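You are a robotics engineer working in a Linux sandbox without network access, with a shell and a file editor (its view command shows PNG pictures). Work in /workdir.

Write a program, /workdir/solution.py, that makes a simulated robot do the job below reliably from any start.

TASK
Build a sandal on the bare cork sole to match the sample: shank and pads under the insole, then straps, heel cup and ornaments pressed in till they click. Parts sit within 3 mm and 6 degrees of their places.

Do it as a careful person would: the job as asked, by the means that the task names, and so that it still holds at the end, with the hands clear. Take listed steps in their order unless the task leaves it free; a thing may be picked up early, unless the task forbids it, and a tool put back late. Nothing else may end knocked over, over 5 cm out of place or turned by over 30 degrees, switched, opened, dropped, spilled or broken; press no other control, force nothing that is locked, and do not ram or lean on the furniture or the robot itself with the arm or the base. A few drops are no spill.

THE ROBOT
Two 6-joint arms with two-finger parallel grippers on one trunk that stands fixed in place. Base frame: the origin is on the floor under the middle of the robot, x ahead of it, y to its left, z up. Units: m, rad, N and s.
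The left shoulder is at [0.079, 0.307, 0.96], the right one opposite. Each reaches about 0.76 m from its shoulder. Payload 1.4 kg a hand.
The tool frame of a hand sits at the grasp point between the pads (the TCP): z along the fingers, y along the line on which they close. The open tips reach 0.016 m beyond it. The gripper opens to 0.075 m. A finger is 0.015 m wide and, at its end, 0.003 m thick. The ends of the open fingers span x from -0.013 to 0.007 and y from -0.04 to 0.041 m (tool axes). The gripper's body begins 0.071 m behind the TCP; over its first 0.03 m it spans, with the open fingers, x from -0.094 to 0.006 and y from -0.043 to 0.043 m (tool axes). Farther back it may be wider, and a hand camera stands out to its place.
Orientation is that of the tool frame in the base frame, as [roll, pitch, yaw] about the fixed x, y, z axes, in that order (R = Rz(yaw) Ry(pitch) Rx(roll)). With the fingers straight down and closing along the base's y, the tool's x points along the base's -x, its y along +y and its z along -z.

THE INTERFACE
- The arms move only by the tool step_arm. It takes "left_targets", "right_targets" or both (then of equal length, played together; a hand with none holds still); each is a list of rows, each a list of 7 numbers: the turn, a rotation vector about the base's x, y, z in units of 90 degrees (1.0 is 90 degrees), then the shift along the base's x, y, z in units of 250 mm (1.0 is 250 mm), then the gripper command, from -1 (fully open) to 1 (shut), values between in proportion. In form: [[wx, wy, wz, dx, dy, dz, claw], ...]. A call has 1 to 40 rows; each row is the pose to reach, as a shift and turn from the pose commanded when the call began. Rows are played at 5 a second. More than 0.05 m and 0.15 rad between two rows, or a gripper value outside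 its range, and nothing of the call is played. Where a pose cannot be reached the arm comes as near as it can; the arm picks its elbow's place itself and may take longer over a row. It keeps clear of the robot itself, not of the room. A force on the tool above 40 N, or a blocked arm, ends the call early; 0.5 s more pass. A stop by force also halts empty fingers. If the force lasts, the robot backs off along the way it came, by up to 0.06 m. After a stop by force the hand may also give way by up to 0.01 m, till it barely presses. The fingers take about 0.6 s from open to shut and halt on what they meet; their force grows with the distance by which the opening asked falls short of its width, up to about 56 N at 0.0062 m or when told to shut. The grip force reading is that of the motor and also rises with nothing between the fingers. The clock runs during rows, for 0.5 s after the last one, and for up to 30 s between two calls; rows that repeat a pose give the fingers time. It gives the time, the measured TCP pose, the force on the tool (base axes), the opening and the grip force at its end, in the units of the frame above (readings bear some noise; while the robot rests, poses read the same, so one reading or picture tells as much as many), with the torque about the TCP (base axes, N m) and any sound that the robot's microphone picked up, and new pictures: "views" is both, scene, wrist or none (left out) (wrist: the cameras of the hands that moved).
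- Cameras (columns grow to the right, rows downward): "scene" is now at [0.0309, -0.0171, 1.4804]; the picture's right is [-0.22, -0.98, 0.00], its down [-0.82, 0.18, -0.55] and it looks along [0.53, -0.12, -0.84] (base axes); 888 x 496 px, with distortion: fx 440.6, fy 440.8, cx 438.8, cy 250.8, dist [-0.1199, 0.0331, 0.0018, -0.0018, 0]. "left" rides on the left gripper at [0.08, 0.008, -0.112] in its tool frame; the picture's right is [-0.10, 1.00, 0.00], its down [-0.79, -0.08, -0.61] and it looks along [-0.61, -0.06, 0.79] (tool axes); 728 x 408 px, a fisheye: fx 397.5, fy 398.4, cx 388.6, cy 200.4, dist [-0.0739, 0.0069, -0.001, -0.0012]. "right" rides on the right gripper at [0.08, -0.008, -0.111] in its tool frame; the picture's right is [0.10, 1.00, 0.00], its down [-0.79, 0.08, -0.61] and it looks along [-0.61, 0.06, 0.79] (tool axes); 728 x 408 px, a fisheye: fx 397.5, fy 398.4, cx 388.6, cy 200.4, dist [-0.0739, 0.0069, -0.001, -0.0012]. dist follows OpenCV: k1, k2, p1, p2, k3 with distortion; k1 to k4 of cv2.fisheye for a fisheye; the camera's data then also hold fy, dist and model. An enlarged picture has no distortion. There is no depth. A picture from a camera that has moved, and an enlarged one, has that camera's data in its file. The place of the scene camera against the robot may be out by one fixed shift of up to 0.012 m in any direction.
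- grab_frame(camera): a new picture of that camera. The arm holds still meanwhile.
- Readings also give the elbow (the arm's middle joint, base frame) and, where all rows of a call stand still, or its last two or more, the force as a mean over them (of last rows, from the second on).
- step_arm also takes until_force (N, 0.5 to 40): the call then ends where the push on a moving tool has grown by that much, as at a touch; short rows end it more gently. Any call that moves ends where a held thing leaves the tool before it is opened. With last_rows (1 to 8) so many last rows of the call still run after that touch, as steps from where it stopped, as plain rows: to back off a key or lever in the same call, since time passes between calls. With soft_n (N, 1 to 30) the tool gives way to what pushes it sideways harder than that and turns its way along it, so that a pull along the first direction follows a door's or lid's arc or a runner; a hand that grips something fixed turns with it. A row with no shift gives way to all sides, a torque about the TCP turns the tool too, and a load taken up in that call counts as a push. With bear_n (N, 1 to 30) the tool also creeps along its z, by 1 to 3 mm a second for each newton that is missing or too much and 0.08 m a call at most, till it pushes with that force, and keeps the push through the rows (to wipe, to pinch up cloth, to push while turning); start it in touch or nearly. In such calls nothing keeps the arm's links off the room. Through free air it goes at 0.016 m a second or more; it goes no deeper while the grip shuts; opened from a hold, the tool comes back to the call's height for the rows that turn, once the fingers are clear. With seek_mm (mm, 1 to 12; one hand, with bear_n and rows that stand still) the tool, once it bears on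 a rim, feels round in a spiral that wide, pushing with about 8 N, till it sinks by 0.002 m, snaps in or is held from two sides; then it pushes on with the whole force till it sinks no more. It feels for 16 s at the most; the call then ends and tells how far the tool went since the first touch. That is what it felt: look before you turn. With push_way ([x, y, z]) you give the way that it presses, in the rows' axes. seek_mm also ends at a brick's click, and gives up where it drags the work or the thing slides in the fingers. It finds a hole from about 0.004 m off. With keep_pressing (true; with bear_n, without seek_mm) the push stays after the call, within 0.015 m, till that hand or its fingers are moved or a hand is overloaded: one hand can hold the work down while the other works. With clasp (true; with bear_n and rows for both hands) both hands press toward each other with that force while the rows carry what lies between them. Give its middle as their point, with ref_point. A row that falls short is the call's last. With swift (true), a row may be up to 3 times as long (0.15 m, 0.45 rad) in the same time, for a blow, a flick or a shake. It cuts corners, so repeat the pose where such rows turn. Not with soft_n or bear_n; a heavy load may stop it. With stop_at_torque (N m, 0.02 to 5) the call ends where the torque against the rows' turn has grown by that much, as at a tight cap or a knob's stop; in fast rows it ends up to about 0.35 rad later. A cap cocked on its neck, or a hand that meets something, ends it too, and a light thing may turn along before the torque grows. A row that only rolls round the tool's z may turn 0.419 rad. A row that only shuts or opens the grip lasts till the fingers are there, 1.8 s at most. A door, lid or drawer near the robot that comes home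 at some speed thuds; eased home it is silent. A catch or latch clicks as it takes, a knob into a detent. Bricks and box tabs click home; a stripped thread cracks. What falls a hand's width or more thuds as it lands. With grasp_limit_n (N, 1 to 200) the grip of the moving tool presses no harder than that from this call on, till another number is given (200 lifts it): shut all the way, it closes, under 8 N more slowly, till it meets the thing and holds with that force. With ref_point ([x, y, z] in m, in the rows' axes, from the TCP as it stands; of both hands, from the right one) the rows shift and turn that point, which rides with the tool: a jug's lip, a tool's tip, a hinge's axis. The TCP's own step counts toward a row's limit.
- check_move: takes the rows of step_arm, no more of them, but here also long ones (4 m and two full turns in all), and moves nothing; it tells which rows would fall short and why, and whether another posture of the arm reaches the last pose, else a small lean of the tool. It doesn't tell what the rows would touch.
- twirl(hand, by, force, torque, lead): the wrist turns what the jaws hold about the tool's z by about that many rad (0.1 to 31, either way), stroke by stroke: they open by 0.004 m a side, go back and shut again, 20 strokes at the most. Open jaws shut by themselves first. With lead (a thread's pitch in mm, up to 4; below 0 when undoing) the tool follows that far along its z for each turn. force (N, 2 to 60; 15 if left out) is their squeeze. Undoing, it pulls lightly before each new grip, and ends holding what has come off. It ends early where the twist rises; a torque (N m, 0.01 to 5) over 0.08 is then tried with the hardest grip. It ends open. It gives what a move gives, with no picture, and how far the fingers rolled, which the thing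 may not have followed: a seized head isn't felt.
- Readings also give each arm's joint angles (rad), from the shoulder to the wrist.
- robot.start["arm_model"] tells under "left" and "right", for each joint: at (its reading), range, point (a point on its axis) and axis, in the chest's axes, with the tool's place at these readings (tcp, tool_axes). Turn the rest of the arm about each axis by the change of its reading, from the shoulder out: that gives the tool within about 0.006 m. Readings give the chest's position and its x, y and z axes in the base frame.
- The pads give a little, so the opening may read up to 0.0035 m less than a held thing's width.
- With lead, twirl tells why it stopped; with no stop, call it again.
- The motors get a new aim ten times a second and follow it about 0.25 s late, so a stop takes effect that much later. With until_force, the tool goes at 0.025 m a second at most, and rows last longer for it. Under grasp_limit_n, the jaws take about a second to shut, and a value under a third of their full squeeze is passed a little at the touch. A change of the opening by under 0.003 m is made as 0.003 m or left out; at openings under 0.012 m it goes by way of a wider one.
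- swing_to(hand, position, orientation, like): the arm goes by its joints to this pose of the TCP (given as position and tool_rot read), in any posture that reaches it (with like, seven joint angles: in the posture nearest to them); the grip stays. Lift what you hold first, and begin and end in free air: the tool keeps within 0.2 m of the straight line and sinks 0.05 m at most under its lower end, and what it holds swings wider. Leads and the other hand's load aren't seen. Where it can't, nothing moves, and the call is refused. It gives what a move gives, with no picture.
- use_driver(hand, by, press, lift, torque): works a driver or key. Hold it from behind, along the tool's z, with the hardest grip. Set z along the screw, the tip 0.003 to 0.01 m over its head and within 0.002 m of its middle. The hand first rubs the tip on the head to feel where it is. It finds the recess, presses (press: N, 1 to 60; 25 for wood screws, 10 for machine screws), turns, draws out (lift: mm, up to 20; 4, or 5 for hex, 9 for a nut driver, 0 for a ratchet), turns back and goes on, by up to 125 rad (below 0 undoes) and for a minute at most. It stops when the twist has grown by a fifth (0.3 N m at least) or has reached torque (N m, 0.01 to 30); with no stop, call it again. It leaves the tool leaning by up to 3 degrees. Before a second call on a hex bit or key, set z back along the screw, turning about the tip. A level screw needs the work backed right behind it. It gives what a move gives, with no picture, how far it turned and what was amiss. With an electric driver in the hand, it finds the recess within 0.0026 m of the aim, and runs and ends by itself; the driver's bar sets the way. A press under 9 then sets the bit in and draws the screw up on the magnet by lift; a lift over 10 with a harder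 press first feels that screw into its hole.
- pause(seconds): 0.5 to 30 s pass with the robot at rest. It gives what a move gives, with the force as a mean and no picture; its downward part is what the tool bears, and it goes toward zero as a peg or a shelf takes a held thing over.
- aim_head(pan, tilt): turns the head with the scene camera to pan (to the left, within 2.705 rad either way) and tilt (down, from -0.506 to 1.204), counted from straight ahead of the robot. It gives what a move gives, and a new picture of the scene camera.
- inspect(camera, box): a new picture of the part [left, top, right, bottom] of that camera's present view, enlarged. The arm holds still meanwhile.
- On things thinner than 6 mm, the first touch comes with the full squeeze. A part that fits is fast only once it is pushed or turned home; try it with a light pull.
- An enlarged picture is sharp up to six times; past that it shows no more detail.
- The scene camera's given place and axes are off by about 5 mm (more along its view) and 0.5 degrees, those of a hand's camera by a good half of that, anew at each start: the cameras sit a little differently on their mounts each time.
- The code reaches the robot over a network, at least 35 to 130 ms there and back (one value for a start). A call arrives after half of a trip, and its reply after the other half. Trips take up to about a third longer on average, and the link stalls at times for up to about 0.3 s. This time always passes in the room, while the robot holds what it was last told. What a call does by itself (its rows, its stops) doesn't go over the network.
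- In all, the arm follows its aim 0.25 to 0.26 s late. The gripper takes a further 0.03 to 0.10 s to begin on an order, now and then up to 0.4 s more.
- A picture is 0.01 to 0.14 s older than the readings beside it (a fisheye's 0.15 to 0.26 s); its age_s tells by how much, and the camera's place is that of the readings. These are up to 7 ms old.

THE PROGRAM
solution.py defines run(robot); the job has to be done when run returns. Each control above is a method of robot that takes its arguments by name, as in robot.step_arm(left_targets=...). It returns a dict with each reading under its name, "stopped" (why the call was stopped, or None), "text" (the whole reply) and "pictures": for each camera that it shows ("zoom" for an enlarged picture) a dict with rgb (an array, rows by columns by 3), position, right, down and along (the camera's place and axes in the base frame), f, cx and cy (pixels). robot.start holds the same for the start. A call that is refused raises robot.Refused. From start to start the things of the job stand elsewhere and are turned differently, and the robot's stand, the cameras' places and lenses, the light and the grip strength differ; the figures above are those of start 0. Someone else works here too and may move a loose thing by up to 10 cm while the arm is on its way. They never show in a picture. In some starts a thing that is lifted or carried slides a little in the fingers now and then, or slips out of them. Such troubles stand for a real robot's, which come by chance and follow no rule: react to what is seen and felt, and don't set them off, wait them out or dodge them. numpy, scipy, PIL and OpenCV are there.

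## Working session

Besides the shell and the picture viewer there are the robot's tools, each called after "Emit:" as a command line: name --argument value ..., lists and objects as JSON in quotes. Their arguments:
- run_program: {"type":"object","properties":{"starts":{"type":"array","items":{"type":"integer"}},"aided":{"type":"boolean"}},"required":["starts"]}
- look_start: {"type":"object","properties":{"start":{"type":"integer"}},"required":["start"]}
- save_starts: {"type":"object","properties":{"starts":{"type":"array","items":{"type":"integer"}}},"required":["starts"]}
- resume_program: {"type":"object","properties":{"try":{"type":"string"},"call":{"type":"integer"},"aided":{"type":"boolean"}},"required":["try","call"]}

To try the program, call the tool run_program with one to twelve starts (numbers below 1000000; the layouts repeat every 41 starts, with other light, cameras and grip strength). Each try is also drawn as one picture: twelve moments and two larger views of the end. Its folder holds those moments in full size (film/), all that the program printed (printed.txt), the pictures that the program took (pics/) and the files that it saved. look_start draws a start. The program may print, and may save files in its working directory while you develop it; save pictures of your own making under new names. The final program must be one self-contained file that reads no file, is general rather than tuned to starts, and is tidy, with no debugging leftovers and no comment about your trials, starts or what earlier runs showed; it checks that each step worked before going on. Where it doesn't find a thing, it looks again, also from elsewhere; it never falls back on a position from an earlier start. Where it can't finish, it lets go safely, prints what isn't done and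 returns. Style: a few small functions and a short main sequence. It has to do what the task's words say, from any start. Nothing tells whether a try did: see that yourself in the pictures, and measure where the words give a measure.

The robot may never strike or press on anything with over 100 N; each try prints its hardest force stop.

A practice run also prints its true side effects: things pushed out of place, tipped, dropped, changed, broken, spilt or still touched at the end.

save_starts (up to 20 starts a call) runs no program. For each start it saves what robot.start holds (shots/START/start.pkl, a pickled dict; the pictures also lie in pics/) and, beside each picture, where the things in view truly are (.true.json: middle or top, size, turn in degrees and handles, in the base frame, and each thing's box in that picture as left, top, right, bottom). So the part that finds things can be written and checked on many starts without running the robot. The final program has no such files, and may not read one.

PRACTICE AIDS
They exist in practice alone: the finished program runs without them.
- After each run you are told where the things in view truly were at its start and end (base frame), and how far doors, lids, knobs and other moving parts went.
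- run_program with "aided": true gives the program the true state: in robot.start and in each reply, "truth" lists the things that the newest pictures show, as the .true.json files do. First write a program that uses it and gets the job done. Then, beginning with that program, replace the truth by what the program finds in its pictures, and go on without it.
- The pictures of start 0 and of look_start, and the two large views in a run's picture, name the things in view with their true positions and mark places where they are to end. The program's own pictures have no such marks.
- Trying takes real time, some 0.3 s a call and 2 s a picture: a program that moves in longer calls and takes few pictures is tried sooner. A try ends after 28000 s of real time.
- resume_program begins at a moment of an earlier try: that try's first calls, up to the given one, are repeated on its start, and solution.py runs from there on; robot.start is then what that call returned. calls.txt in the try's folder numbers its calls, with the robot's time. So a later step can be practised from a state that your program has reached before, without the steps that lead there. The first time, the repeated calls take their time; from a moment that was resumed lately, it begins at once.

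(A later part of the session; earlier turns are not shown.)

```bash
cd /workdir && cat src/70_bench.py src/80_work.py
```

```text
# ---------------------------------------------------------------- the bench

class Bench:
    """The hands, and what is known of where things are."""

    def __init__(self, robot):
        self.rig = Rig(robot)
        self.hands = [Hand(self.rig, side) for side in ("left", "right")]
        self.table, self.poses, self.built, self.strayed = None, {}, (), set()
        self.correction = np.eye(4)

    def solid(self, name):
        return sandal(self.built) if name == "sole" else SOLIDS[name]

    def things(self, *without):
        return [(self.solid(name), T) for name, T in self.poses.items() if name not in without]

    def room(self, *without):
        sunk = {name: shift(0, 0, -0.002 if name in ("block", "rest", "stand") else 0) @ T for name, T in self.poses.items()}
        return Room(self.table, [(self.solid(name), T) for name, T in sunk.items() if name not in without])

    def in_view(self, hand, *without):
        """What the hand's camera may see besides these things."""
        near = [(solid, T) for solid, T in self.things(*without) if np.linalg.norm(T[:3, 3] - hand.tool[:3, 3]) < 0.35]
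        held = [(SOLIDS[hand.held], hand.tool @ hand.hold)] if hand.held and hand.held not in without else []
        return near + held + [(fingers(round(hand.width, 1)), hand.tool)]

    def park(self, hand):
        goal = TUCKED + [1.1 * hand.outward, 0, 0, 0, 0, 0]
        if np.abs(hand.joints - goal).max() > 0.1:
            hand.go(*(route(hand, goal, self.room()) if self.poses else [np.r_[hand.joints[0], goal[1:]], goal]))

    def travel(self, hand, goal):
        """Takes a hand to these joint positions, with the other out of the way."""
        self.park(self.hands[hand is self.hands[0]])
        load = apply(hand.hold, few(SOLIDS[hand.held].skin[0])) if hand.held else None
        hand.go(*route(hand, goal, self.room(), load))


def overview(bench):
    """The table as seen from straight above, put together from enlarged pictures of the head's camera."""
    for hand in bench.hands:
        bench.park(hand)
    lens = bench.rig("aim_head", pan=0.0, tilt=1.0)["pictures"]["scene"]
    shots = []
    for xs, ys in itertools.product(((0.12, 0.34), (0.33, 0.57), (0.56, 0.9)), ((-0.72, -0.23), (-0.24, 0.24), (0.23, 0.72))):
        corners = np.array(list(itertools.product(xs, ys, [TABLE_Z])))
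        pixels = np.clip(raw_pixels(lens, apply(inv(Picture(lens).T), corners)), 0, lens["rgb"].shape[1::-1])
        box = np.r_[pixels.min(0), pixels.max(0)].astype(int).tolist()
        shots.append(bench.rig("inspect", camera="scene", box=box)["pictures"]["zoom"])
    return top_view(shots)


def loose(bench):
    return [name for name in SEATS if name not in bench.built]


def note(bench, found):
    """Takes down the poses of things that were found, and of the supports that some of them lie on."""
    for name, T in found.items():
        if perched(name, T):
            bench.poses[name] = T
            continue
        bench.poses[name] = T = settled(name, T)
        if name in SUPPORTS and T[2, 3] > TABLE_Z + 0.006 and name != "buckle":
            bench.poses.setdefault(SUPPORTS[name][0], raised(T, -SUPPORTS[name][1]))


def wanted(bench):
    """The solids of all things that should be on the table."""
    held = [hand.held for hand in bench.hands]
    return {name: bench.solid(name) for name in ("sole", "sample", "stand", "sign", *loose(bench)) if name not in held}


def survey(bench):
    """Finds what the head's camera shows; what has not moved keeps the place that is known for it."""
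    view = overview(bench)
    if bench.table is None:
        bench.table = find_table(view)
    back = inv(bench.correction)
    found = Finder(view, bench.table + back[:2, 3]).search(wanted(bench), {name: back @ T for name, T in bench.poses.items()})
    for name, T in found.items():
        T = settled(name, bench.correction @ T)
        if name not in bench.poses or unseated(name, T, bench.poses[name]) > 0.015:
            note(bench, {name: T})


def scan(bench, spot):
    """Looks down on a spot with a hand's camera for things that are missing, also on top of others."""
    room = bench.room()
    ways = [(unit(spot - (hand.forward(joints) @ hand.mount)[:3, 3])[2], hand, joints)
            for hand in bench.hands for joints in viewpoints(hand, room, spot, 0.25, 0.33, 0.12)]
    if ways:
        _, hand, joints = min(ways, key=lambda way: way[0])
        hand.opening = OPEN
        bench.travel(hand, joints)
        picture = hand.look(spot + level(oblong(0.3, 0.3), 0))
        review(bench, hand, picture, list(bench.poses), 0.025)
        missing = {name: solid for name, solid in wanted(bench).items() if name not in bench.poses}
        found = Finder(picture, bench.table, bench.in_view(hand)).search(missing, {})
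        trace("scan", spot * 100, {n: (middle_of(n, T) * 1e3).round() for n, T in found.items()})
        note(bench, found)


def fit_mount(hand, views):
    """Corrects the place of the hand's camera by where it shows the fingers: views are pictures with their openings."""
    T, info = np.eye(4), belief(np.eye(4), hand.mount, [0.002] * 3 + [0.005] * 3)
    for reach in (30, 20, 12, 8, 5, 3, 3):
        H, g = info.copy(), info @ gap(np.eye(4), T)
        for picture, width in views:
            picture = picture.placed(hand.mount)
            outline = Outline(picture, fingers(round(width, 1)), T)
            J, (offset, power) = slopes(picture, outline, T), outline.measure(picture, reach)
            w = np.clip(power / 0.6, 0, 1) ** 2 * ~outline.plain * (outline.points[:, 2] > -0.025) * min(1, outline.spacing / 12)
            w /= ((1 + (offset / (0.5 * reach)) ** 2) * 0.25 * reach) ** 2
            H, g = H + J.T @ (w[:, None] * J), g + J.T @ (w * offset)
        T = nudged(T, np.linalg.solve(H, g))
    hand.mount = inv(T) @ hand.mount


def fit_offsets(bench, sightings, guess):
    """Joint offsets and the sole's pose that agree with all sightings: hand, joint readings, sole in the camera's frame."""
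    def sole(x):
        return shift(*x[12:14], 0) @ guess @ pose(turn(2, x[14]))

    def errors(x):
        offsets = dict(zip(bench.hands, x[:12].reshape(2, 6)))
        gaps = [gap(hand.forward(joints + offsets[hand]) @ hand.mount @ seen, sole(x)) for hand, joints, seen in sightings]
        return np.r_[np.ravel(gaps / np.array([0.001, 0.001, 0.001, 0.005, 0.005, 0.003])), x / np.repeat([0.03, 0.008, 0.02], [12, 2, 1])]

    x = least_squares(errors, np.zeros(15), loss="soft_l1", f_scale=2).x
    bench.hands[0].offsets, bench.hands[1].offsets = x[:12].reshape(2, 6)
    bench.poses["sole"] = sole(x)
    return errors(x)


def sight_sole(bench, hand):
    """Fits the sole, whose place is only roughly known, to a picture that shows the fingers too."""
    T, solid, own = bench.poses["sole"], bench.solid("sole"), bench.in_view(hand)[-1:]
    picture = hand.look(np.r_[apply(T, solid.points), apply(hand.tool, fingers(hand.opening).points)])
    fit = Fit([(picture, own)], solid, T, belief(T, picture.T, [0.02] * 3 + [0.06] * 3), (30, 24, 16, 12, 8, 5, 3, 3),
              swung(picture, solid, T, 0.05, own), 900)
    trace("calibration", hand, picture, solid, fit, T, own)
    return picture, fit


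def calibrate(bench):
    """Each hand looks at the sole and its own fingers from several sides, to learn where it truly is."""
    guess, sightings = bench.poses["sole"], []
    for hand in bench.hands:
        spots = viewpoints(hand, bench.room(), guess[:3, 3] + TOP * MM * UP, 0.2, 0.34, 0.09)
        apart, views = 10 + hand.forward(spots)[:, 2, 3], []
        for opening in (75, 20, 60, 35, 50, 75, 20, 60, 35):
            hand.opening, goal = opening, spots[apart.argmax()]
            apart = np.minimum(apart, np.linalg.norm((spots - goal) * [1.5, 1, 1, 1, 1, 0.5], axis=1))
            with contextlib.suppress(Trouble):
                bench.travel(hand, goal)
                picture, fit = sight_sole(bench, hand)
                if fit.quality > 0.5:
                    views.append((picture, hand.width))
                    sightings.append((hand, hand.joints - hand.offsets, inv(picture.T) @ fit.T))
                    fit_offsets(bench, sightings, guess)
            if len(views) == 6:
                break
        if len(views) < 3:
            raise Trouble("a hand's camera does not make out the sole")
        fit_mount(hand, views)
    trace("residuals", fit_offsets(bench, sightings, guess)[:-15].reshape(-1, 6).std(0))
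    moved_by = shift(bench.poses["sole"][:3, 3] - guess[:3, 3])
    bench.poses.update({name: moved_by @ T for name, T in bench.poses.items() if name != "sole"})
    bench.table, bench.correction = bench.table + moved_by[:2, 3], moved_by @ bench.correction


def trace(*what):
    pass


def reaches(picture, T, first):
    """Ever shorter distances (pixels) over which to look for edges near a pose, from so many millimetres down."""
    return np.maximum(np.geomspace(first, 0.5, 5) * MM * picture.scale(T[:3, 3]), 3)


def doubtful(name, fit, least):
    """Whether a fit is too poor to trust; silver mirrors what is round it, and so shows fewer edges."""
    return fit.quality < least * (0.7 if name == "large stud" else 1)


def best_fit(fits, enough=0.85):
    """The first of these fits that is good enough, or else the best; a later one has to be clearly better."""
    best = None
    for fit in fits:
        best = fit if best is None or fit.quality > best.quality + 0.05 else best
        if best.quality > enough:
            break
    return best


def unevenness(picture, name, T, others):
    """How much the brightness varies where the flat underside of a stud would show."""
    radius, view = SOLIDS[name].high[0] / MM, inv(picture.T)
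    points = apply(T, np.concatenate([level(circle(share * radius, n=40), STUD_PIN) for share in (0.5, 0.62, 0.74, 0.86)]) * MM)
    local = apply(view, points)
    depths = [solid.hit(view @ place, local[:, :2] / local[:, 2:])[0] for solid, place in [(SOLIDS[name], T), *others]]
    shown = np.min(depths, 0) > local[:, 2] - 0.3 * MM
    return np.ptp(np.percentile(picture.read(picture.pixels(points[None, shown]), 0.8)[..., 0], (10, 90))) if shown.any() else 1


def refit(bench, hand, picture, name, reach, doubt=0.0):
    """Fits a thing that lies within reach (metres) of its known place to a hand's picture.
    Where the fit is worse than doubt, the thing may have come to lean on another or fallen over."""
    solid, known, others = bench.solid(name), bench.poses[name], bench.in_view(hand, name)
    middle, eye = middle_of(name, known), picture.T[:3, 3]

    def fitted(T, far=1.0, aloft=False):
        height = 0.005 if aloft else 0.002
        roll = 0.15 if aloft else 0.1 if name == "heel cup" or name not in ARCHES and T[2, 2] < 0.95 or T[2, 2] < -0.5 else 0.012
        weights, own = np.array([reach, reach, 2 * height]) ** -2, middle_of(name, T)
        ray = middle_of(name, swung(picture, solid, T, reach, others[-1:])) - eye
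        start = shift(eye + far * ray * ((weights * ray) @ (own - eye)) / ((weights * ray) @ ray) - own) @ T
        prior = belief(T, shift(own), [0.01, 0.01, height, roll, roll, 0.1])
        return Fit([(picture, others)], solid, T, prior, reaches(picture, T, 3.5), start)

    fit = best_fit(fitted(known, far, perched(name, known)) for far in (1, 0.96, 1.04))
    if fit.quality < doubt:
        floors = {0.0, round(max(0, lowest(name, known)), 2)}
        tilted = [fitted(shift(middle) @ pose(prop) @ shift(-middle) @ known, far, True) for prop in PROPS for far in (1, 1.05)]
        fallen = [fitted(lying(name, tilt, *middle[:2], yaw, floor), 1, floor > 0) for floor in floors if name in CARRIERS
                  for tilt in TILTS[name] for yaw in yaws_of(name, tilt, 30)]
        fit = max(fit, *tilted, *fallen, key=lambda f: f.quality + 0.08 * (f is fit) - 0.04 * (f in tilted))
    if doubt and name in STUDS:
        ways = [fit, fitted(fit.T @ pose(turn(0, np.pi), [0, 0, 16.2 * MM]), 1, perched(name, fit.T))]
        dome, pin = sorted(ways, key=lambda f: f.T[:3, 2] @ (middle - eye))
        trace("evenness", dome.quality, pin.quality, unevenness(picture, name, pin.T, others[-1:]) * 100)
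        fit = pin if pin.quality - dome.quality > (0.12 if unevenness(picture, name, pin.T, others[-1:]) > 0.09 else -0.12) else dome
    trace(name, hand, picture, solid, fit, known, others)
    return fit


def review(bench, hand, picture, names, reach):
    """Corrects the places of those of these things that a hand's picture shows."""
    for name in names:
        middle = middle_of(name, bench.poses[name])
        if name not in ("block", "rest") and picture.shows(middle) and np.linalg.norm(middle - picture.T[:3, 3]) < 0.38:
            fit = refit(bench, hand, picture, name, reach)
            if fit.quality > 0.65 and fit.seen > 100:
                note(bench, {name: fit.T})


def watch(bench, hand, name, reach, wide=False):
    """Looks at a loose part and notes where it is; a wide look notes its neighbours too."""
    points = apply(bench.poses[name], SOLIDS[name].points)
    margin = (0.09 if wide else reach) * np.array([[1, 0, 0], [-1, 0, 0], [0, 1, 0], [0, -1, 0]])
    picture = hand.look((few(points)[:, None] + margin).reshape(-1, 3))
    fit = refit(bench, hand, picture, name, reach, 0.88 if name in bench.strayed else 0.65)
    if doubtful(name, fit, 0.55):
        raise Trouble(f"the {name} is not where it was")
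    bench.poses[name] = fit.T
    if wide:
        review(bench, hand, picture, [other for other in bench.poses if other != name], reach)


# ---------------------------------------------------------------- taking and putting down

SQUEEZE = {"insole": 20, "heel pad": 20, "forefoot pad": 20}
SMALL = ("heel pad", "forefoot pad", *CARRIERS)


def approach(bench, name, plan):
    """Brings a hand close to the part and sees exactly where that lies. Gives the hand, the grasp and the tool's pose."""
    last = None
    for habit in (1, 4, 20, 40, 80, 80):
        hand, grasp, tool = plan.choose(bench.poses[name], bench.room(name), habit)
        off = gap(backed(tool, STANDOFF), hand.tool)
        if hand is last and np.linalg.norm(off[:3]) < 0.006 and np.linalg.norm(off[3:]) < 0.06:
            return hand, grasp, tool
        hand.opening = grasp.opening if hand is last else max(grasp.opening, 60)
        hovers, play = hand.inverse(np.array([backed(tool, by) for by in (STANDOFF, 0.05, 0.07, 0.09)]))
        clear = (play > 0.03) & (bench.room().clearance(hand, hovers, hand_balls(hand.opening))[0] > 0.01)
        hand.tried = hovers[:1]
        bench.travel(hand, hovers[0 if hand is last else np.flatnonzero(clear).max(initial=0)])
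        watch(bench, hand, name, 0.008 if hand is last else 0.025, wide=hand is not last)
        last = hand
    raise Trouble(f"the hand does not get to the {name}")


def held_points(hand):
    return apply(hand.tool @ hand.hold, few(SOLIDS[hand.held].points))


def check_hold(bench, hand, picture=None, spread=(0.001, 0.0003, 0.001, 0.01, 0.03, 0.01)):
    """Measures how the part sits between the fingers, where it may have slid. A small part's range takes a close look."""
    name, tool, wide = hand.held, hand.tool, picture is not None
    picture, solid = picture or hand.look(held_points(hand)), (CLOSE_UP if hand.grasp.final else SOLIDS)[name]
    T, others, pads = tool @ hand.hold, bench.in_view(hand, name), tool @ shift(0, 0, 0.012)

    def fits():
        slack = belief(T, pads, (0.004, 0.0005, 0.004, 0.04, 0.15, 0.04))
        rough = (Fit([(picture, others)], SOLIDS[name], T, slack, reaches(picture, tool, 5),
                     swung(picture, SOLIDS[name], T, reach, others[-1:])).T for reach in (0.002, 0.012))
        for guess in itertools.chain([T], rough):
            yield Fit([(picture, others)], solid, guess, belief(guess, pads, spread), reaches(picture, tool, 2), count=800)

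    fit = best_fit(fits())
    trace("hold " + name, hand, picture, solid, fit, T, others)
    if doubtful(name, fit, 0.4):
        raise Trouble(f"the {name} is not held as it should be")
    step = middle_of(name, fit.T) - middle_of(name, T)
    ray = unit(middle_of(name, T) - picture.T[:3, 3]) * (wide and name in SMALL)
    hand.hold = inv(tool) @ shift(-ray * (ray @ step)) @ fit.T
    if ray.any() and np.linalg.norm(np.cross(ray, step)) > 1.2 * MM:
        check_hold(bench, hand, spread=(0.004, 0.0005, 0.004, 0.04, 0.1, 0.04))


def feel(hand, name, T, tool):
    """The shift from where a part seems to lie to where it is felt: on its top, or for a stud on the table beside it."""
    ray = unit(middle_of(name, T) - (hand.tool @ hand.mount)[:3, 3])
    opening, height = (hand.opening, TABLE_Z + lowest(name, T)) if name in STUDS else (0, top_of(name, T)[2])
    hand.grip(opening)
    touch = raised(tool, height - apply(tool, tips(0))[:, 2].min())
    hand.reach(backed(raised(touch, 0.007), 0.015), raised(touch, 0.007))
    hand.reach(raised(touch, -0.005), free=False)
    rise = np.clip((hand.tool - touch)[2, 3], -0.006, 0.006)
    trace("felt", name, gap(hand.tool, touch)[:3] * 1000, hand.reading("ft_force"))
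    hand.reach(raised(touch, rise + 0.006))
    return shift(rise * np.r_[ray[2] * ray[:2], 1])


def pick(bench, name, plan):
    hand, grasp, tool = approach(bench, name, plan)
    T, hand.opening = bench.poses[name], grasp.opening
    if name in UPPERS or perched(name, T) or name not in STUDS and T[2, 2] < 0.99:
        hand.reach(backed(tool, 0.02), tool)
    else:
        tool = feel(hand, name, T, tool) @ tool
        hand.grip(grasp.opening)
        hand.reach(tool)
    for _ in range(3):
        off = gap(tool, hand.tool)
        trace("at grasp", off * 1000)
        if abs(off[2]) < 1.1 * MM and np.linalg.norm(off[:3]) < 2.2 * MM:
            break
        hand.reach(tool)
    hand.held, hand.grasp, hand.origin = name, grasp, hand.tool
    hand.hold = shift((inv(hand.tool) @ tool)[:3, 3] * [1, 0, 1]) @ inv(grasp.T)
    del bench.poses[name]
    hand.grip(0, grasp_limit_n=SQUEEZE.get(name, 30))
    trace("gripped", name, hand.width, grasp.width, hand.reading("finger_force"))
    hand.reach(raised(tool, 0.025))
    check_hold(bench, hand, spread=(0.001, 0.0005, 0.001, 0.04, 0.04, 0.04))
    return hand


def let_go(hand):
    """Opens the fingers and draws them back; gives the pose at which the part was left."""
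    T, tool = hand.tool @ hand.hold, hand.tool
    hand.push(tool, T[:3, 3], 0 * UP, 1)
    hand.grip(max(hand.grasp.opening, 13))
    hand.held = None
    hand.reach(tool @ shift(0.008 * hand.grasp.away), tool @ shift(0.025 * hand.grasp.away))
    return T


def put_down(bench, hand, goal):
    name = hand.held
    bench.travel(hand, hand.inverse(raised(goal, 0.02) @ inv(hand.hold))[0])
    with contextlib.suppress(Trouble):
        check_hold(bench, hand)
    hand.reach(raised(goal, 0.005) @ inv(hand.hold), raised(goal, -0.003) @ inv(hand.hold), free=False)
    trace("put down", gap(hand.tool @ hand.hold, goal) * 1000)
    bench.poses[name] = settled(name, let_go(hand))
    bench.strayed |= {name} & set(CARRIERS)


def put_back(bench, hand):
    """Returns what the hand still holds to where it was taken from."""
    name = hand.held
    with contextlib.suppress(*MISHAPS):
        hand.grip(0)
        if hand.width > 1:
            hand.reach(raised(hand.tool, 0.015))
            bench.travel(hand, hand.inverse(raised(hand.origin, 0.02))[0])
            hand.reach(raised(hand.origin, 0.006), hand.origin, free=False)
    bench.poses[name] = hand.tool @ hand.hold
    with contextlib.suppress(*MISHAPS):
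        let_go(hand)
    hand.held = None
```

```bash
cd /workdir && cat src/85_fit.py src/90_main.py; cat dev/harness.py; cat full.sh t.sh sum.sh dev/res.py
```

```text
# ---------------------------------------------------------------- fitting the parts

DEPTHS = {**dict.fromkeys(SEATS, TAB), **{name: pocket[3] for name, pocket in POCKETS.items()}, "insole": TOP - FLOOR, **PINS}
SEARCH = [(0, 0), (0, 0), (1.3, 0), (-1.3, 0), (0, 0), (2.6, 0), (-2.6, 0), (0, 1.2), (0, -1.2), (0, 0), (3.9, 0), (-3.9, 0)]
FORCES = (12, 19, 24, 28, 32, 35)
SHOULDER, WRIST_JOINTS = np.array([0, 1, 0, 0, 0, 0]), np.array([0, 0, 0, 1, 1, 1])


def look_at_seat(bench, hand, name):
    T = bench.poses["sole"] @ SEATS[name]
    around = np.array(list(itertools.product((-0.05, 0.05), (-0.05, 0.05), (0.005,))))
    return hand.look(np.r_[apply(T, np.r_[around, few(SOLIDS[name].points)]), hand.tool[None, :3, 3]])


def sight_seat(bench, hand, picture, name):
    """Measures the sole in a picture, unless the held part hides it, and gives the pose in which the part belongs."""
    T, solid, others = bench.poses["sole"], bench.solid("sole"), bench.in_view(hand, "sole")
    prior = belief(T, T @ SEATS[name], [0.004, 0.004, 0.002, 0.01, 0.01, 0.02])
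    fit = best_fit((Fit([(picture, others)], solid, T, prior, reaches(picture, T @ SEATS[name], first),
                        swung(picture, solid, T, reach, others[-2:]), 1500)
                    for reach, first in ((0.01, 4), (0.003, 8), (0.02, 4))), 0.8)
    trace("sole", hand, picture, solid, fit, T, others)
    if fit.quality > 0.45:
        bench.poses["sole"] = fit.T
    elif fit.seen > 60:
        raise Trouble("the sole is not where it was")
    if name not in CARRIERS:
        return bench.poses["sole"] @ SEATS[name]
    T, solid = bench.poses["sole"] @ SEATS[CARRIERS[name]], CLOSE_UP[CARRIERS[name]]
    others.append((sandal(tuple(part for part in bench.built if part != CARRIERS[name])), bench.poses["sole"]))
    fit = Fit([(picture, others)], solid, T, [0.0004] * 3 + [0.015, 0.005, 0.01], reaches(picture, T, 2))
    trace("carrier", hand, picture, solid, fit, T, others)
    return fit.T @ inv(SEATS[CARRIERS[name]]) @ SEATS[name]


def sight_held(bench, hand):
    """Measures the held part and its seat in one picture."""
    picture = look_at_seat(bench, hand, hand.held)
    check_hold(bench, hand, picture)
    return sight_seat(bench, hand, picture, hand.held)


def span_of(name):
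    return 0 if name in ROUND else 0.007 if name == "buckle" else 0.8 * SOLIDS[name].high[:2].max()


def miss_of(name, off):
    """The farthest sideways shift of a part's mating points, for this gap between two poses."""
    return np.hypot(*off[:2]) + span_of(name) * abs(off[5])


def mouth_of(hand, seat_pose):
    """The pose at which the held part, or else the fingertips, come down on the rim of its place."""
    below = max(0, -apply(inv(hand.hold), tips(hand.width))[:, 2].min())
    return raised(seat_pose, DEPTHS[hand.held] * MM + below)


def line_up(bench, hand, twin, aside):
    """Aims the held part with the wrist, so that the shoulder alone will lower it into its place.
    Gives the pose at the mouth of that, and the turn of the joints for each metre of rise."""
    name = hand.held
    for tries in range(12):
        mouth = shift(aside) @ mouth_of(hand, sight_held(bench, hand) @ twin)
        joints, T = hand.joints, hand.tool @ hand.hold
        J, off = hand.jacobian(joints, T[:3, 3]), gap(mouth, T)
        weights = np.array([1, 1, 1, 0.01, 0.01, span_of(name) + 0.005])
        step = np.linalg.lstsq(J * (SHOULDER + WRIST_JOINTS) * weights[:, None], off * weights, rcond=None)[0]
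        tilt, miss = np.hypot(*(off - J @ step)[3:5]), miss_of(name, off - J[:, 1] * off[2] / J[2, 1])
        trace("aim", off * [1e3, 1e3, 1e3, 57, 57, 57], f"miss {miss * 1e3:.1f} tilt {tilt * 57:.1f}")
        ready = -off[2] < 8 * MM and tilt * (span_of(name) + 0.03) < (1.2 + 0.15 * tries) * MM
        if ready and miss < (0.6 + 0.1 * tries) * MM:
            return mouth, SHOULDER / J[2, 1]
        if ready and -step[1] * J[2, 1] > 1.5 * MM and -off[2] > 1 * MM:
            hand.go(joints + step * WRIST_JOINTS)
        else:
            hand.go(hand.inverse(mouth @ inv(hand.hold))[0] + SHOULDER * 4.5 * MM / J[2, 1], pace=0.01)
    raise Trouble(f"the {name} cannot be lined up")


def set_in(bench, hand, twin):
    """Lowers the held part into the mouth of its place. While it lands beside that, tries along and across the line of sight."""
    name = hand.held
    bench.travel(hand, hand.inverse(raised(mouth_of(hand, bench.poses["sole"] @ SEATS[name] @ twin), 0.012) @ inv(hand.hold))[0])
    sight = unit((hand.tool @ hand.hold - hand.tool @ hand.mount)[:3, 3] * [1, 1, 0])
    for tries, (along, across) in enumerate(SEARCH):
        mouth, rise = line_up(bench, hand, twin, (along * sight + across * np.cross(UP, sight)) * MM * (name not in INLAYS))
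        level_with = hand.joints + rise * gap(mouth, hand.tool @ hand.hold)[2]
        hand.go(level_with - 3.5 * MM * rise, pace=0.002, free=False)
        if name not in INLAYS:
            trace("landed", gap(hand.tool @ hand.hold, mouth) * [1e3, 1e3, 1e3, 57, 57, 57])
            hand.push(raised(mouth, -0.002) @ inv(hand.hold), mouth[:3, 3], -5 * UP)
        mouth = mouth_of(hand, sight_seat(bench, hand, look_at_seat(bench, hand, name), name) @ twin)
        off = gap(mouth, hand.tool @ hand.hold)
        trace("down", -off * [1e3, 1e3, 1e3, 57, 57, 57])
        if off[2] > 1.6 * MM or name in INLAYS and miss_of(name, off) < (0.9 + 0.1 * tries) * MM:
            return mouth
        hand.push(hand.tool, mouth[:3, 3], 0 * UP, 1)
        hand.go(level_with + 4.5 * MM * rise, pace=0.004)
    raise Trouble(f"the {name} does not go in")


def bear_down(hand, tool, point, forces):
    """Presses on a point, harder and harder until there is a click."""
    before = hand.rig.snaps
    for force in forces:
        hand.push(tool, point, -force * UP, 3)
        trace("pressed", force, gap(hand.tool, tool) * [1e3, 1e3, 1e3, 57, 57, 57], hand.reading("ft_force"), hand.rig.snaps - before)
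        if hand.rig.snaps > before:
            break
    hand.push(tool, point, -2 * UP, 3)


def tipped(name, T):
    """Poses of an inlay that has caught on one side of its hollow."""
    rise = DEPTHS[name] * MM / 2
    for way in turn(2, np.arange(8) * np.pi / 4)[:, 0]:
        slope = 3 * rise / np.ptp(apply(T, SOLIDS[name].points) @ way)
        yield nudged(T, np.r_[0.002 * way + rise * UP, slope * np.cross(way, UP)])


def sight_part(bench, hand, name, guess, twin):
    """Measures a part that was left in its place: gives its pose and its seat. Its range from the camera is in some doubt."""
    guess, picture = inv(bench.poses["sole"]) @ guess, look_at_seat(bench, hand, name)
    bench.poses[name] = bench.poses["sole"] @ SEATS[name]
    seat_pose, solid, others = sight_seat(bench, hand, picture, name) @ twin, SOLIDS[name], bench.in_view(hand, name)

    def fitted(T, spread):
        prior = belief(T, T, spread * np.r_[1, 1, 1, 1 / solid.high[[1, 0]], 1 / solid.radius])
        return Fit([(picture, others)], solid, T, prior, reaches(picture, T, 2.5))

    fit = fitted(seat_pose, 0.0005)
    if fit.quality < 0.85:
        guesses = [seat_pose, bench.poses["sole"] @ guess, *(tipped(name, seat_pose) if name in INLAYS else ())]
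        trace("home", fit.quality)
        fit = max(fit, *(fitted(T, 0.002) for T in guesses), key=lambda f: f.quality + 0.08 * (f is fit))
    trace("part " + name, hand, picture, solid, fit, seat_pose, others)
    if doubtful(name, fit, 0.5):
        raise Trouble(f"the {name} is not at its place")
    ray = unit(fit.T[:3, 3] - picture.T[:3, 3])
    bench.poses[name] = shift(ray * np.clip((seat_pose - fit.T)[:3, 3] @ ray, -0.005, 0.005)) @ fit.T
    return bench.poses[name], seat_pose


def fingertip_at(bench, hand, name, point, edge):
    """The best pose of the closed hand for pressing down on a point, so many mm toward the lower edge of its end."""
    turns = [turn(2, yaw) @ turn(1, np.pi + lean) for yaw in np.radians(range(0, 360, 15)) for lean in np.radians(range(-45, 46, 5))]
    tools = np.array([pose(R, point - R @ [-edge * MM * np.clip(5 * R[2, 0], -1, 1), 0, 17.2 * MM]) for R in turns])
    costs = posture_costs(hand, bench.room(name), raised(tools, 0.012), 0) + 2 * np.abs(tools[:, 2, 0])
    costs += 0.5 * np.abs(hand.inverse(tools)[0] - hand.joints).max(1)
    if np.isinf(costs.min()):
        raise Trouble("there is no room for a fingertip")
    return tools[costs.argmin()]


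def press_home(bench, hand, name):
    """Presses on the top of a part with the closed fingertips."""
    point = top_of(name, bench.poses["sole"] @ SEATS[name])
    tool, hand.opening = shift(-point) @ fingertip_at(bench, hand, name, point, 4.5), 0
    bench.travel(hand, hand.inverse(shift(point + 0.014 * UP) @ tool)[0])
    point = top_of(name, sight_seat(bench, hand, look_at_seat(bench, hand, name), name))
    tool = shift(point) @ tool
    hand.reach(raised(tool, 0.006))
    trace("over", gap(hand.tool, tool) * 1e3, tool[2, :3])
    hand.reach(raised(tool, -0.002), free=False)
    bear_down(hand, tool, point, FORCES)
    hand.reach(raised(tool, 0.01), raised(tool, 0.025))


def stroke(bench, hand, name, T, seat_pose):
    """Presses on an inlay with the closed fingertips and draws it toward its place."""
    top, way = top_of(name, T), ((seat_pose - T)[:3, 3] + 0.01 * T[:3, 2]) * [1, 1, 0]
    back, tool = hand.joints, fingertip_at(bench, hand, name, top, 7.7)
    hand.grip(0)
    hand.reach(raised(tool, 0.02), raised(tool, 0.006))
    hand.reach(raised(tool, -0.003), free=False)
    start = hand.tool
    for drag in (0.8, 1.3, 1.7, 2.1):
        hand.push(shift(way - 0.002 * UP) @ start, top, drag * unit(way) - 2.5 * UP, 1)
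        trace("stroke", drag, (hand.tool - start)[:3, 3] * 1e3)
        if (hand.tool - start)[:3, 3] @ unit(way) > np.linalg.norm(way) + 1.5 * MM:
            break
    hand.push(hand.tool, top, -6 * UP)
    hand.push(hand.tool, top, 0 * UP, 1)
    hand.go(hand.inverse(raised(hand.tool, 0.012))[0], back, pace=0.02)


def fit_in(bench, hand, twin):
    """Puts the held part into its place, and sees that it sits there and, unless it is an inlay, has clicked."""
    name, snaps = hand.held, bench.rig.snaps
    try:
        mouth = set_in(bench, hand, twin)
        if name not in INLAYS and bench.rig.snaps == snaps:
            hand.grip(0, grasp_limit_n=30 if name in ARCHES else 45)
            middle = mouth @ seat(0, CUP_MIDDLE if name == "heel cup" else 0, 0)
            bear_down(hand, raised(mouth, -DEPTHS[name] * MM) @ inv(hand.hold), middle[:3, 3], FORCES[:5 if name in UPPERS else 3])
    except Trouble:
        if bench.rig.snaps == snaps:
            raise
    T = let_go(hand)
    for _ in range(6 if name in INLAYS else 4):
        if name not in INLAYS and bench.rig.snaps > snaps:
            return
        T, seat_pose = sight_part(bench, hand, name, T, twin)
        trace("unseated", unseated(name, T, seat_pose) * 1e3)
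        if name in INLAYS and unseated(name, T, seat_pose) < 1.8 * MM:
            return
        if name in INLAYS:
            stroke(bench, hand, name, T, seat_pose)
        elif unseated(name, T, seat_pose) < 0.008 and name != "heel cup":
            press_home(bench, hand, name)
        else:
            break
    raise Trouble(f"the {name} does not sit right")


def install(bench, name):
    """Takes a part to its place, by way of the table if it has to be turned or handed over."""
    plan = Plan(bench.hands, name, bench.poses[name], bench.poses["sole"] @ SEATS[name], bench.room(name))
    for _ in range(5):
        hand = pick(bench, name, plan)
        goal, seated = plan.goal(hand, hand.grasp, inv(hand.hold))
        if seated:
            fit_in(bench, hand, inv(plan.seats[0]) @ goal)
            bench.built += (name,)
            bench.poses.pop(name, None)
            trace("built", name)
            return
        put_down(bench, hand, goal)
    raise Trouble(f"the {name} cannot be brought to its place")


# ---------------------------------------------------------------- the job

def locate(bench, name, near=None, overall=True):
    """Finds a thing: close to where it was last, then from the head, then all over the table with the hands' cameras."""
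    if near is not None and name not in bench.poses:
        scan(bench, np.r_[np.clip(near[:2, 3], bench.table[0] + 0.05, bench.table[1] - 0.05), TABLE_Z])
    if overall and name not in bench.poses:
        survey(bench)
    grid = [np.r_[bench.table[0] + (x, y), TABLE_Z] for y in np.linspace(0.14, 1.06, 6) for x in (0.1, 0.3)]
    neighbour = bench.poses.get(SUPPORTS.get(name, ("stand",))[0]) if near is None else near
    for spot in sorted(grid, key=lambda spot: 0 if neighbour is None else np.linalg.norm(spot - neighbour[:3, 3])):
        if name not in bench.poses:
            scan(bench, spot)
    if name not in bench.poses:
        raise Missing(f"the {name} is nowhere to be seen")


def build(bench, name):
    """Installs one part, and starts on it afresh after any mishap."""
    last = None
    for hand in bench.hands:
        hand.tried, hand.failed = [], []
    for tries in range(10):
        try:
            locate(bench, name, last, overall=tries % 3 != 2)
            return install(bench, name)
        except MISHAPS as trouble:
            print(f"{name}: {trouble}")
            trace("TROUBLE", trouble)
            if isinstance(trouble, Missing) and tries > 1:
                break
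        for hand in bench.hands:
            hand.tried, hand.failed = [], [*hand.failed, *hand.tried]
            if hand.held:
                put_back(bench, hand)
        last = bench.poses.pop(name, last)
        bench.strayed.add(name)
    raise Trouble(f"the {name} could not be fitted")


def prepare(bench):
    """Learns where the table and all things are, and where the hands truly are."""
    for hand in bench.hands:
        hand.synchronise()
    survey(bench)
    locate(bench, "sole")
    calibrate(bench)
    for name in wanted(bench):
        with contextlib.suppress(Trouble):
            locate(bench, name, overall=False)


def run(robot):
    bench = Bench(robot)
    try:
        prepare(bench)
        for name in SEATS:
            build(bench, name)
    except MISHAPS as trouble:
        print(f"Stopped: {trouble}. Not fitted: {', '.join(loose(bench))}.")
    for hand in bench.hands:
        with contextlib.suppress(*MISHAPS):
            bench.park(hand)
import sys,time,pickle,os; sys.path[:0]=['/workdir','/workdir/dev']
import sol
from sol import *
from logrig import Logged
np.set_printoptions(precision=1,suppress=True,linewidth=200)
U=np.array([1e3]*3+[57.3]*3)
class H:
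    def __init__(s,robot):
        s.R=Logged(robot); s.out=open('trace.txt','w'); s.fits=[]; s.t0=time.time(); sol.trace=s.trace; s.bench=None; s.current=None
    def say(s,*a):
        with np.printoptions(precision=1,suppress=True): print(f'[{len(s.R.log)-1}]',*a,flush=True,file=s.out)
    def trace(s,what,*a):
        if a and isinstance(a[0],Hand) and len(a)>3 and isinstance(a[3],Fit):
            hand,p,solid,fit,T=a[:5]; others=a[5] if len(a)>5 else ()
            o=Outline(p,solid,fit.T,others,700); im=(255*(p.rgb/255.)**.7).astype(np.uint8)
            if len(o.points):
                off,pw=o.measure(p,3)
                for x,u,b in zip(o.pixels,off,pw): cv2.circle(im,tuple((x*16).astype(int)),16,(0,255,0) if abs(u)<1.5 and b>.3 else (255,0,255),-1,cv2.LINE_AA,4)
            n=len(s.R.log)-1; cv2.imwrite(f'f{n:04d}_{what.replace(" ","_")}.jpg',im[...,::-1])
            s.fits.append((n,what,{k:v for k,v in p.__dict__.items() if k not in('rgb','blurs')},fit.T,T,hand.tool,hand.width)); pickle.dump(s.fits,open('fits.pkl','wb'))
            s.say(what,hand.side[0],f'q {fit.quality:.2f} n {fit.seen}',gap(fit.T,T)*U)
        elif what=='built': s.say('BUILT',*a,s.true_seat(a[0])); s.check(a[0])
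        elif what in('touch','down','aim','pressed'): s.say(what,*a,s.true_seat(s.current,what!='pressed'))
        elif what=='gripped': s.current=a[0]; s.say(what,*a)
        else: s.say(what,*a)
    def true_seat(s,name,mouth=False):
        from tf import TRUE
        tr=s.truth()
        if 'cork sole' not in tr: return ''
        k=[x for kk,x in tr.items() if kk.startswith(TRUE.get(name,name))]
        if not k: return ''
        S=lying('sole',0,*tr['cork sole']['centre'][:2],np.radians(tr['cork sole']['yaw']))
        return f"TRUE {((np.array(k[0]['centre'])-middle_of(name,S@SEATS[name]))*1e3-UP*DEPTHS[name]*mouth).round(1)} yaw {(k[0]['yaw']-tr['cork sole']['yaw']+90)%180-90} tilt {k[0]['tilt']}"
    def check(s,tag=''):
        b=s.bench; st=dict(table=b.table,poses=b.poses,built=b.built,correction=b.correction,strayed=b.strayed,hands=[{k:v for k,v in h.__dict__.items() if k!='rig'} for h in b.hands])
        n=len(s.R.log)-1; pickle.dump(st,open(f'state{n}.pkl','wb')); s.say('CHECKPOINT',tag,'t',b.rig.readings['time_s'],'wall',round(time.time()-s.t0))
    def restore(s,path):
        st=pickle.load(open(path,'rb')); b=s.bench=Bench.__new__(Bench); b.rig=Rig(s.R); b.hands=[]
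        for d in st.pop('hands'):
            h=Hand.__new__(Hand); h.__dict__.update(dict(tried=[],failed=[],hold=None),**d); h.rig=b.rig; b.hands.append(h)
        b.strayed=set(); b.__dict__.update(st); return b
    def truth(s):
        d={}
        for e in s.R.log:
            for t in e.get('truth') or []: d[t['name']]=t
        return d
    def compare(s):
        from tf import TRUE
        np.set_printoptions(precision=1)
        tr=s.truth(); out=[]
        for n,T in s.bench.poses.items():
            k=[x for kk,x in tr.items() if kk.startswith(TRUE.get(n,n))]
            if k: out.append(f"{n[:6]} {(middle_of(n,T)-k[0]['centre'])*1e3}")
        s.say(' '.join(out))

def full(robot):
    h=H(robot); B=sol.Bench
    def bench(r): h.bench=B(r); return h.bench
    sol.Bench=bench; cal=sol.calibrate
    def calibrate(b): cal(b); h.compare(); h.check('calibrated')
    sol.calibrate=calibrate
    try: sol.run(h.R)
    finally:
        for n in SEATS: h.say('END',n,h.true_seat(n))
        h.say('WALL',round(time.time()-h.t0),'MB',__import__('resource').getrusage(0).ru_maxrss//1024); h.R.save()
cd /workdir; python3 build.py; cat > solution.py <<'F'
import sys; sys.path[:0]=['/workdir','/workdir/dev']
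from harness import full
def run(robot): full(robot)
F
#!/bin/bash
# t.sh RUNDIR a b [exclude-regex]: trace lines of calls a..b
sed -E 's/ +/ /g; s/\[ /[/g; s/\. / /g; s/\.\]/]/g; s/-0 /0 /g' /workdir/runs/$1/trace.txt | awk -F'[][]' -v a=$2 -v b=$3 '$2>=a && $2<=b' | grep -v -E "^\[[0-9]+\] (${4:-ZZZ})" | cut -c1-135
#!/bin/bash
# summary of runs with prefix $1
for d in /workdir/runs/$1*; do echo "== $(basename $d) $(grep -h WALL $d/trace.txt) built $(grep -c BUILT $d/trace.txt) landings $(grep -c '] down' $d/trace.txt) picks $(grep -c gripped $d/trace.txt) strokes $(grep -c 'stroke 0.8' $d/trace.txt)"; grep -h -E "TROUBLE" $d/trace.txt | cut -c1-110 | head -${2:-8}; grep -h -E "\] END" $d/trace.txt | python3 -c "
import sys,re
for l in sys.stdin:
    m=re.search(r'END (.*) TRUE \[(.*)\] yaw (.*) tilt (.*)',l)
    if not m: print('   ?',l.strip()); continue
    v=[float(x) for x in m[2].split()]
    if sum(x*x for x in v)**.5>2.6 or float(m[4])>3 or abs(float(m[3]))>3 and 'stud' not in m[1] and m[1]!='heel pad': print('   OFF',m[1],v,m[3],m[4],end=';')
print()"; done
import sys
run,n=sys.argv[1:3]; body=sys.argv[3] if len(sys.argv)>3 else 'for name in loose(b): build(b,name)'
open('/workdir/solution.py','w').write(f'''import sys; sys.path[:0]=['/workdir','/workdir/dev']
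from harness import *
def run(robot):
    h=H(robot)
    try:
        b=h.restore('/workdir/runs/{run}/state{n}.pkl')
        {body}
    except Trouble as t: print('STOP',t)
    finally:
        for n in SEATS: h.say('END',n,h.true_seat(n))
        h.R.save()
''')
```

```bash
cd /workdir && cat dev/lean.py dev/logrig.py dev/tr.py; python3 dev/lean.py 058 | grep -v "so far" | cut -c1-200 | head -30; python3 dev/lean.py 057 | grep -i pop | cut -c1-200 | head;  python3 dev/lean.py 055 | grep -i pop | cut -c1-200 | head
```

```text
import sys,glob,pickle
std=set("stopped text time_s truth pictures call args n wall heard".split())
for d in sorted(sum((glob.glob(f'/workdir/runs/{p}*') for p in sys.argv[1:]),[])):
    try: L=pickle.load(open(d+'/log.pkl','rb'))
    except Exception: continue
    out=[]
    for e in L[1:]:
        for k in e:
            if k in std or k.startswith(('left_','right_','chest','head pan')) or 'joints allow' in k or 'times; it' in k: continue
            out.append(f"{e['n']}: {k}: {str(e[k])[:70]}")
        if e.get('stopped'): out.append(f"{e['n']}: STOP {e['stopped'][:60]}")
        if e.get('heard') and e['heard']!='snap': out.append(f"{e['n']}: HEARD {e['heard']}")
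    print('==',d.split('/')[-1],len(out)); [print('  ',o) for o in out[:7]]
import sys,time,pickle; sys.path[:0]=['/workdir','/workdir/dev']
import numpy as np
np.set_printoptions(precision=2,suppress=True,linewidth=200)
class Logged:
    """wraps robot; keeps every call"""
    def __init__(s,robot):
        s._r=robot; s.start=robot.start; s.Refused=robot.Refused; s.log=[dict(robot.start,n=0,call='start',args={})]; s.notes=[]
    def __getattr__(s,name):
        def f(**k):
            t=time.time(); r=getattr(s._r,name)(**k)
            e={kk:v for kk,v in r.items() if kk!='arm_model'}; e.update(call=name,args=k,n=len(s.log),wall=time.time()-t); s.pack(e); s.log.append(e); return r
        return f
    def pack(s,e):
        import cv2
        if e.get('pictures'): e['pictures']={k:v if v['rgb'] is None else dict(v,rgb=None,jpg=cv2.imencode('.jpg',np.asarray(v['rgb']),[1,97,cv2.IMWRITE_JPEG_SAMPLING_FACTOR,cv2.IMWRITE_JPEG_SAMPLING_FACTOR_444])[1]) for k,v in e['pictures'].items()}
    def save(s):
        s.pack(s.log[0]); pickle.dump(s.log,open('log.pkl','wb'))
import sys,pickle
run,name,a,b=sys.argv[1],sys.argv[2],int(sys.argv[3]),int(sys.argv[4])
L=pickle.load(open(f'/workdir/runs/{run}/log.pkl','rb')); last=None
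for n,e in enumerate(L[:b+1]):
    if n<a or e['call']=='inspect': continue
    t=[(t['centre'],t['yaw'],t['tilt']) for t in e.get('truth') or [] if name in t['name'] and 'rest' not in t['name'] and 'block' not in t['name']]
    s='left' if 'left_targets' in e['args'] or e['args'].get('hand')=='left' else 'right'
    print(n,s[0],*t,'|',e.get(s+'_position'),e.get(s+'_tool_rot'),e.get(s+'_width'),e.get(s+'_finger_force'),e.get(s+'_ft_force'),e.get('heard',''),(e.get('stopped') or '')[:50])
== 058_start12 0
== 058_start13 0
== 058_start14 2
   442: HEARD pop
   505: HEARD pop
== 058_start16 1
   98: left hand out of reach, approached as far as the arm can: row 2 (row 2: the arm would meet the robot's body; short by 0.006 m an
== 058_start41 158
   525: stopped in row 5 (right hand): the arm was blocked; the commanded pose is now the measured one
   525: STOP stopped in row 5 (right hand): the arm was blocked; the comm
== 058_start44 1
   293: HEARD pop
== 058_start45 0
== 058_start47 0
   588: HEARD pop
   486: HEARD pop
```

```bash
cd /workdir && python3 dev/tr.py 058_start14 "small stud" 436 452 | cut -c1-220; ./t.sh 058_start14 436 452; python3 dev/tr.py 058_start14 "buckle" 498 515 | cut -c1-220;  ./t.sh 058_start14 498 515; python3 dev/tr.py 058_start44 "wide strap" 287 298 | cut -c1-220
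```

```text
436 r | [0.3823, -0.0452, 0.8173] [3.126, 0.042, 3.086] 0.0126 27.6 [1.1, 1.0, 3.6]  
438 r | [0.3822, -0.0452, 0.8172] [3.126, 0.042, 3.086] 0.0124 56.4 [0.4, 0.2, 3.5]  
439 r | [0.3827, -0.0457, 0.8157] [3.127, 0.043, 3.086] 0.0124 57.3 [-0.9, 0.8, 11.2]  
440 r | [0.3823, -0.046, 0.8144] [3.129, 0.042, 3.086] 0.0124 57.0 [-1.7, -1.3, 18.0] snap 
441 r | [0.3825, -0.0455, 0.8165] [3.123, 0.042, 3.085] 0.0124 56.6 [-1.2, -0.8, 2.5]  
442 r | [0.3823, -0.0452, 0.8181] [3.124, 0.042, 3.086] 0.0124 57.1 [0.3, 0.4, 0.4] pop 
443 r | [0.3837, -0.0441, 0.8178] [3.117, 0.045, 3.084] 0.0244 0.0 [0.1, 0.6, -0.1]  
444 r | [0.3831, -0.0454, 0.8395] [3.122, 0.04, 3.086] 0.0244 0.0 [2.1, 1.3, 0.5]  
445 r | [0.5086, -0.3449, 0.8694] [3.124, 0.368, 2.774] 0.0604 0.1 [0.1, -0.3, 0.1]  
447 r | [0.5241, -0.3497, 0.8112] [3.136, 0.342, 2.808] 0.0384 0.1 [-0.5, 0.4, 0.0]  
449 r | [0.5253, -0.3493, 0.8108] [3.137, 0.346, 2.812] 0.0 0.2 [-0.5, -0.2, -0.5]  
450 r | [0.5338, -0.3525, 0.7913] [-3.138, 0.339, 2.817] 0.0 0.3 [-2.3, 0.7, 0.1]  
451 r | [0.5366, -0.3527, 0.785] [-3.136, 0.351, 2.819] 0.0 0.4 [-0.5, 0.2, 1.5]  
452 r | [0.5323, -0.3531, 0.788] [-3.135, 0.335, 2.815] 0.0 0.0 [-1.6, 1.3, 0.2]  
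[437] sole r q 0.75 n 635 [0.8 -0.2 -0.3 0 -0.1 -0.1]
[437] carrier r q 0.90 n 299 [-0.1 0 0 0 0.6 0.1]
[437] down [0.4 0 -4.9 -0.4 -0.1 0.3] TRUE [1 0.1 -4.2] yaw 9.0 tilt 2
[439] pressed 12 [0.8 -0.3 -0.9 -0.5 -0.2 0.3] [-0.9, 0.8, 11.2] 0 TRUE [1 0.1 1.4] yaw 9.0 tilt 2
[440] pressed 19 [0.4 -0.5 -2.2 -0.6 -0.1 0.3] [-1.7, -1.3, 18.0] 1 TRUE [1 0.1 0.4] yaw 9.0 tilt 2
[444] BUILT small stud TRUE [1 0.1 1.4] yaw 9.0 tilt 0
[444] CHECKPOINT small stud t 817.6 wall 827
[446] buckle r q 0.77 n 332 [-0.2 2.8 -4.1 0.1 0.7 1.9]
[446] stand r q 0.97 n 320 [-0.3 -1.8 -1.5 -0.6 0.3 -0.7]
[448] buckle r q 0.81 n 369 [-1.4 0.4 3.2 -0.3 0.6 0.2]
[451] felt buckle [2 -0.2 0.4] [-0.5, 0.2, 1.5]
499 r ([0.385, -0.005, 0.818], 178.0, 0) | [0.3864, 0.05, 0.8628] [-3.126, -0.152, -0.321] 0.0206 27.2 [-1.1, 0.1, 0.0]  
500 r ([0.385, -0.005, 0.818], 178.0, 0) | [0.3856, 0.0496, 0.8605] [-3.128, -0.135, -0.319] 0.0206 28.1 [-0.2, -2.0, 1.9]  
502 r ([0.385, -0.005, 0.818], 178.0, 0) | [0.3861, 0.0494, 0.8606] [-3.128, -0.135, -0.319] 0.0204 44.0 [-0.6, -0.3, 2.0]  
503 r ([0.385, -0.005, 0.818], 178.0, 0) | [0.3849, 0.0494, 0.8584] [-3.13, -0.129, -0.318] 0.0204 44.4 [0.5, 0.1, 10.5]  
504 r ([0.385, -0.005, 0.818], 178.0, 0) | [0.3838, 0.0497, 0.8564] [-3.129, -0.124, -0.316] 0.0204 44.8 [0.2, -0.6, 20.0] snap 
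505 r ([0.385, -0.005, 0.818], 178.0, 0) | [0.3862, 0.0505, 0.8602] [-3.12, -0.138, -0.318] 0.0204 44.7 [-0.5, -0.5, 4.7] pop 
506 r ([0.385, -0.005, 0.818], 178.0, 0) | [0.3866, 0.0503, 0.8617] [-3.121, -0.14, -0.319] 0.0204 44.0 [0.8, 1.7, 1.5]  
507 r ([0.385, -0.005, 0.818], 178.0, 0) | [0.3865, 0.0503, 0.8617] [-3.121, -0.14, -0.319] 0.0324 0.1 [0.5, 1.1, -0.1]  
508 r ([0.385, -0.005, 0.818], 178.0, 0) | [0.384, 0.0508, 0.8847] [-3.124, -0.14, -0.314] 0.0324 0.1 [-0.5, 0.8, 0.3]  
509 r ([0.385, -0.005, 0.818], 178.0, 0) | [0.3118, -0.3773, 1.0311] [-2.96, 0.084, -2.41] 0.0324 0.0 [2.4, -0.2, 0.1]  
510 r ([0.385, -0.005, 0.818], 178.0, 0) | [0.1206, -0.4221, 1.0324] [-3.14, 0.263, 2.007] 0.0324 0.1 [0.4, 0.4, -0.1]  
[498] hold large stud r q 0.82 n 548 [0.2 0 0.3 0.1 -0.3 0 ]
[498] sole r q 0.78 n 704 [0.1 -0.3 0 0 0 0 ]
[498] carrier r q 0.66 n 279 [-0.1 0.2 0.1 0.2 0.4 0 ]
[498] aim [0 -0.5 -2.4 -0.1 0.8 0.1] miss 0.3 tilt 0.8 TRUE [0.2 1 2.8] yaw 48.0 tilt 2
[499] landed [-0.3 -0.8 -3.6 -0.5 -0.5 -0.2]
[501] sole r q 0.79 n 717 [-1.3 -1 -1.2 -0.1 0.4 -0.1]
[501] carrier r q 0.65 n 275 [-0.2 0.2 0 0.1 0.5 0 ]
[501] down [-0.9 -0.1 -4.6 -0.2 0 0 ] TRUE [0.2 0 -4.2] yaw 48.0 tilt 1
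[503] pressed 12 [-1.6 -0.3 -1.1 -0.2 0.4 0.1] [0.5, 0.1, 10.5] 0 TRUE [0.2 0 1.4] yaw 48.0 tilt 1
[504] pressed 19 [-2.7 0 -3.1 -0.1 0.6 0.2] [0.2, -0.6, 20.0] 1 TRUE [0.2 0 0.4] yaw 48.0 tilt 1
[508] BUILT large stud TRUE [0.2 0 1.4] yaw 48.0 tilt 0
[508] CHECKPOINT large stud t 953.9 wall 1007
[510] END shank TRUE [-0.2 -0.1 -0.1] yaw 0.0 tilt 0
[510] END heel pad TRUE [0.2 -0.4 -0.6] yaw 39.0 tilt 0
[510] END forefoot pad TRUE [0.2 1.1 -0.6] yaw 1.0 tilt 0
[510] END insole TRUE [0 -1 -0.1] yaw 0.0 tilt 0
[510] END toe strap TRUE [1 0.1 -0.2] yaw 0.0 tilt 0
[510] END wide strap TRUE [0.4 0.1 -0.1] yaw 0.0 tilt 0
[510] END instep strap TRUE [0.2 0 -0.2] yaw 0.0 tilt 0
[510] END heel cup TRUE [-0.3 0.8 -0.1] yaw 0.0 tilt 0
[510] END small stud TRUE [1 0.1 1.4] yaw 9.0 tilt 0
[510] END buckle TRUE [0.4 0.1 1.1] yaw 0.0 tilt 0
[510] END large stud TRUE [0.2 0 1.4] yaw 48.0 tilt 0
[510] WALL 1011 MB 467
288 l ([0.476, 0.136, 0.793], 178.0, 0) | [0.474, 0.1402, 0.8236] [3.129, 0.174, 3.136] 0.0336 29.3 [-0.2, 0.0, 0.7]  
289 l ([0.476, 0.136, 0.792], 178.0, 0) | [0.4734, 0.1406, 0.8214] [3.129, 0.18, 3.135] 0.0336 29.4 [1.8, -0.9, 13.0]  
290 l ([0.476, 0.136, 0.792], 178.0, 0) | [0.4727, 0.1412, 0.8206] [3.129, 0.18, 3.136] 0.0336 29.2 [-0.7, 0.6, 18.1]  
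291 l ([0.476, 0.136, 0.791], 178.0, 0) | [0.4719, 0.1413, 0.8187] [3.126, 0.174, 3.133] 0.0336 29.8 [-0.5, -0.6, 22.7] snap 
292 l ([0.476, 0.136, 0.791], 178.0, 0) | [0.4745, 0.139, 0.821] [3.131, 0.183, 3.133] 0.0336 29.1 [-0.5, 0.7, 3.8]  
293 l ([0.476, 0.136, 0.791], 178.0, 0) | [0.4746, 0.1388, 0.8214] [3.133, 0.185, 3.135] 0.0336 29.5 [-0.7, 0.2, -2.4] pop 
294 l ([0.476, 0.136, 0.791], 178.0, 0) | [0.4746, 0.1388, 0.8214] [3.133, 0.185, 3.135] 0.0415 0.1 [-1.2, 1.3, 0.0] snap 
295 l ([0.476, 0.136, 0.791], 178.0, 0) | [0.4729, 0.1393, 0.8483] [3.135, 0.189, 3.134] 0.0415 0.0 [3.0, -0.7, -0.1]  
296 l ([0.476, 0.136, 0.791], 178.0, 0) | [0.114, 0.4108, 1.0284] [-3.131, 0.199, -1.967] 0.0415 0.0 [1.1, 0.0, 0.5]  
297 l ([0.476, 0.136, 0.791], 178.0, 0) | [0.1133, 0.4111, 1.0283] [-3.133, 0.197, -1.969] 0.0415 0.0 [-0.1, -0.8, -0.3]  
298 r ([0.476, 0.136, 0.791], 178.0, 0) | [0.4005, -0.3236, 0.8604] [-3.033, 0.911, -2.351] 0.06 0.0 [0.1, -0.2, 0.9]  
```

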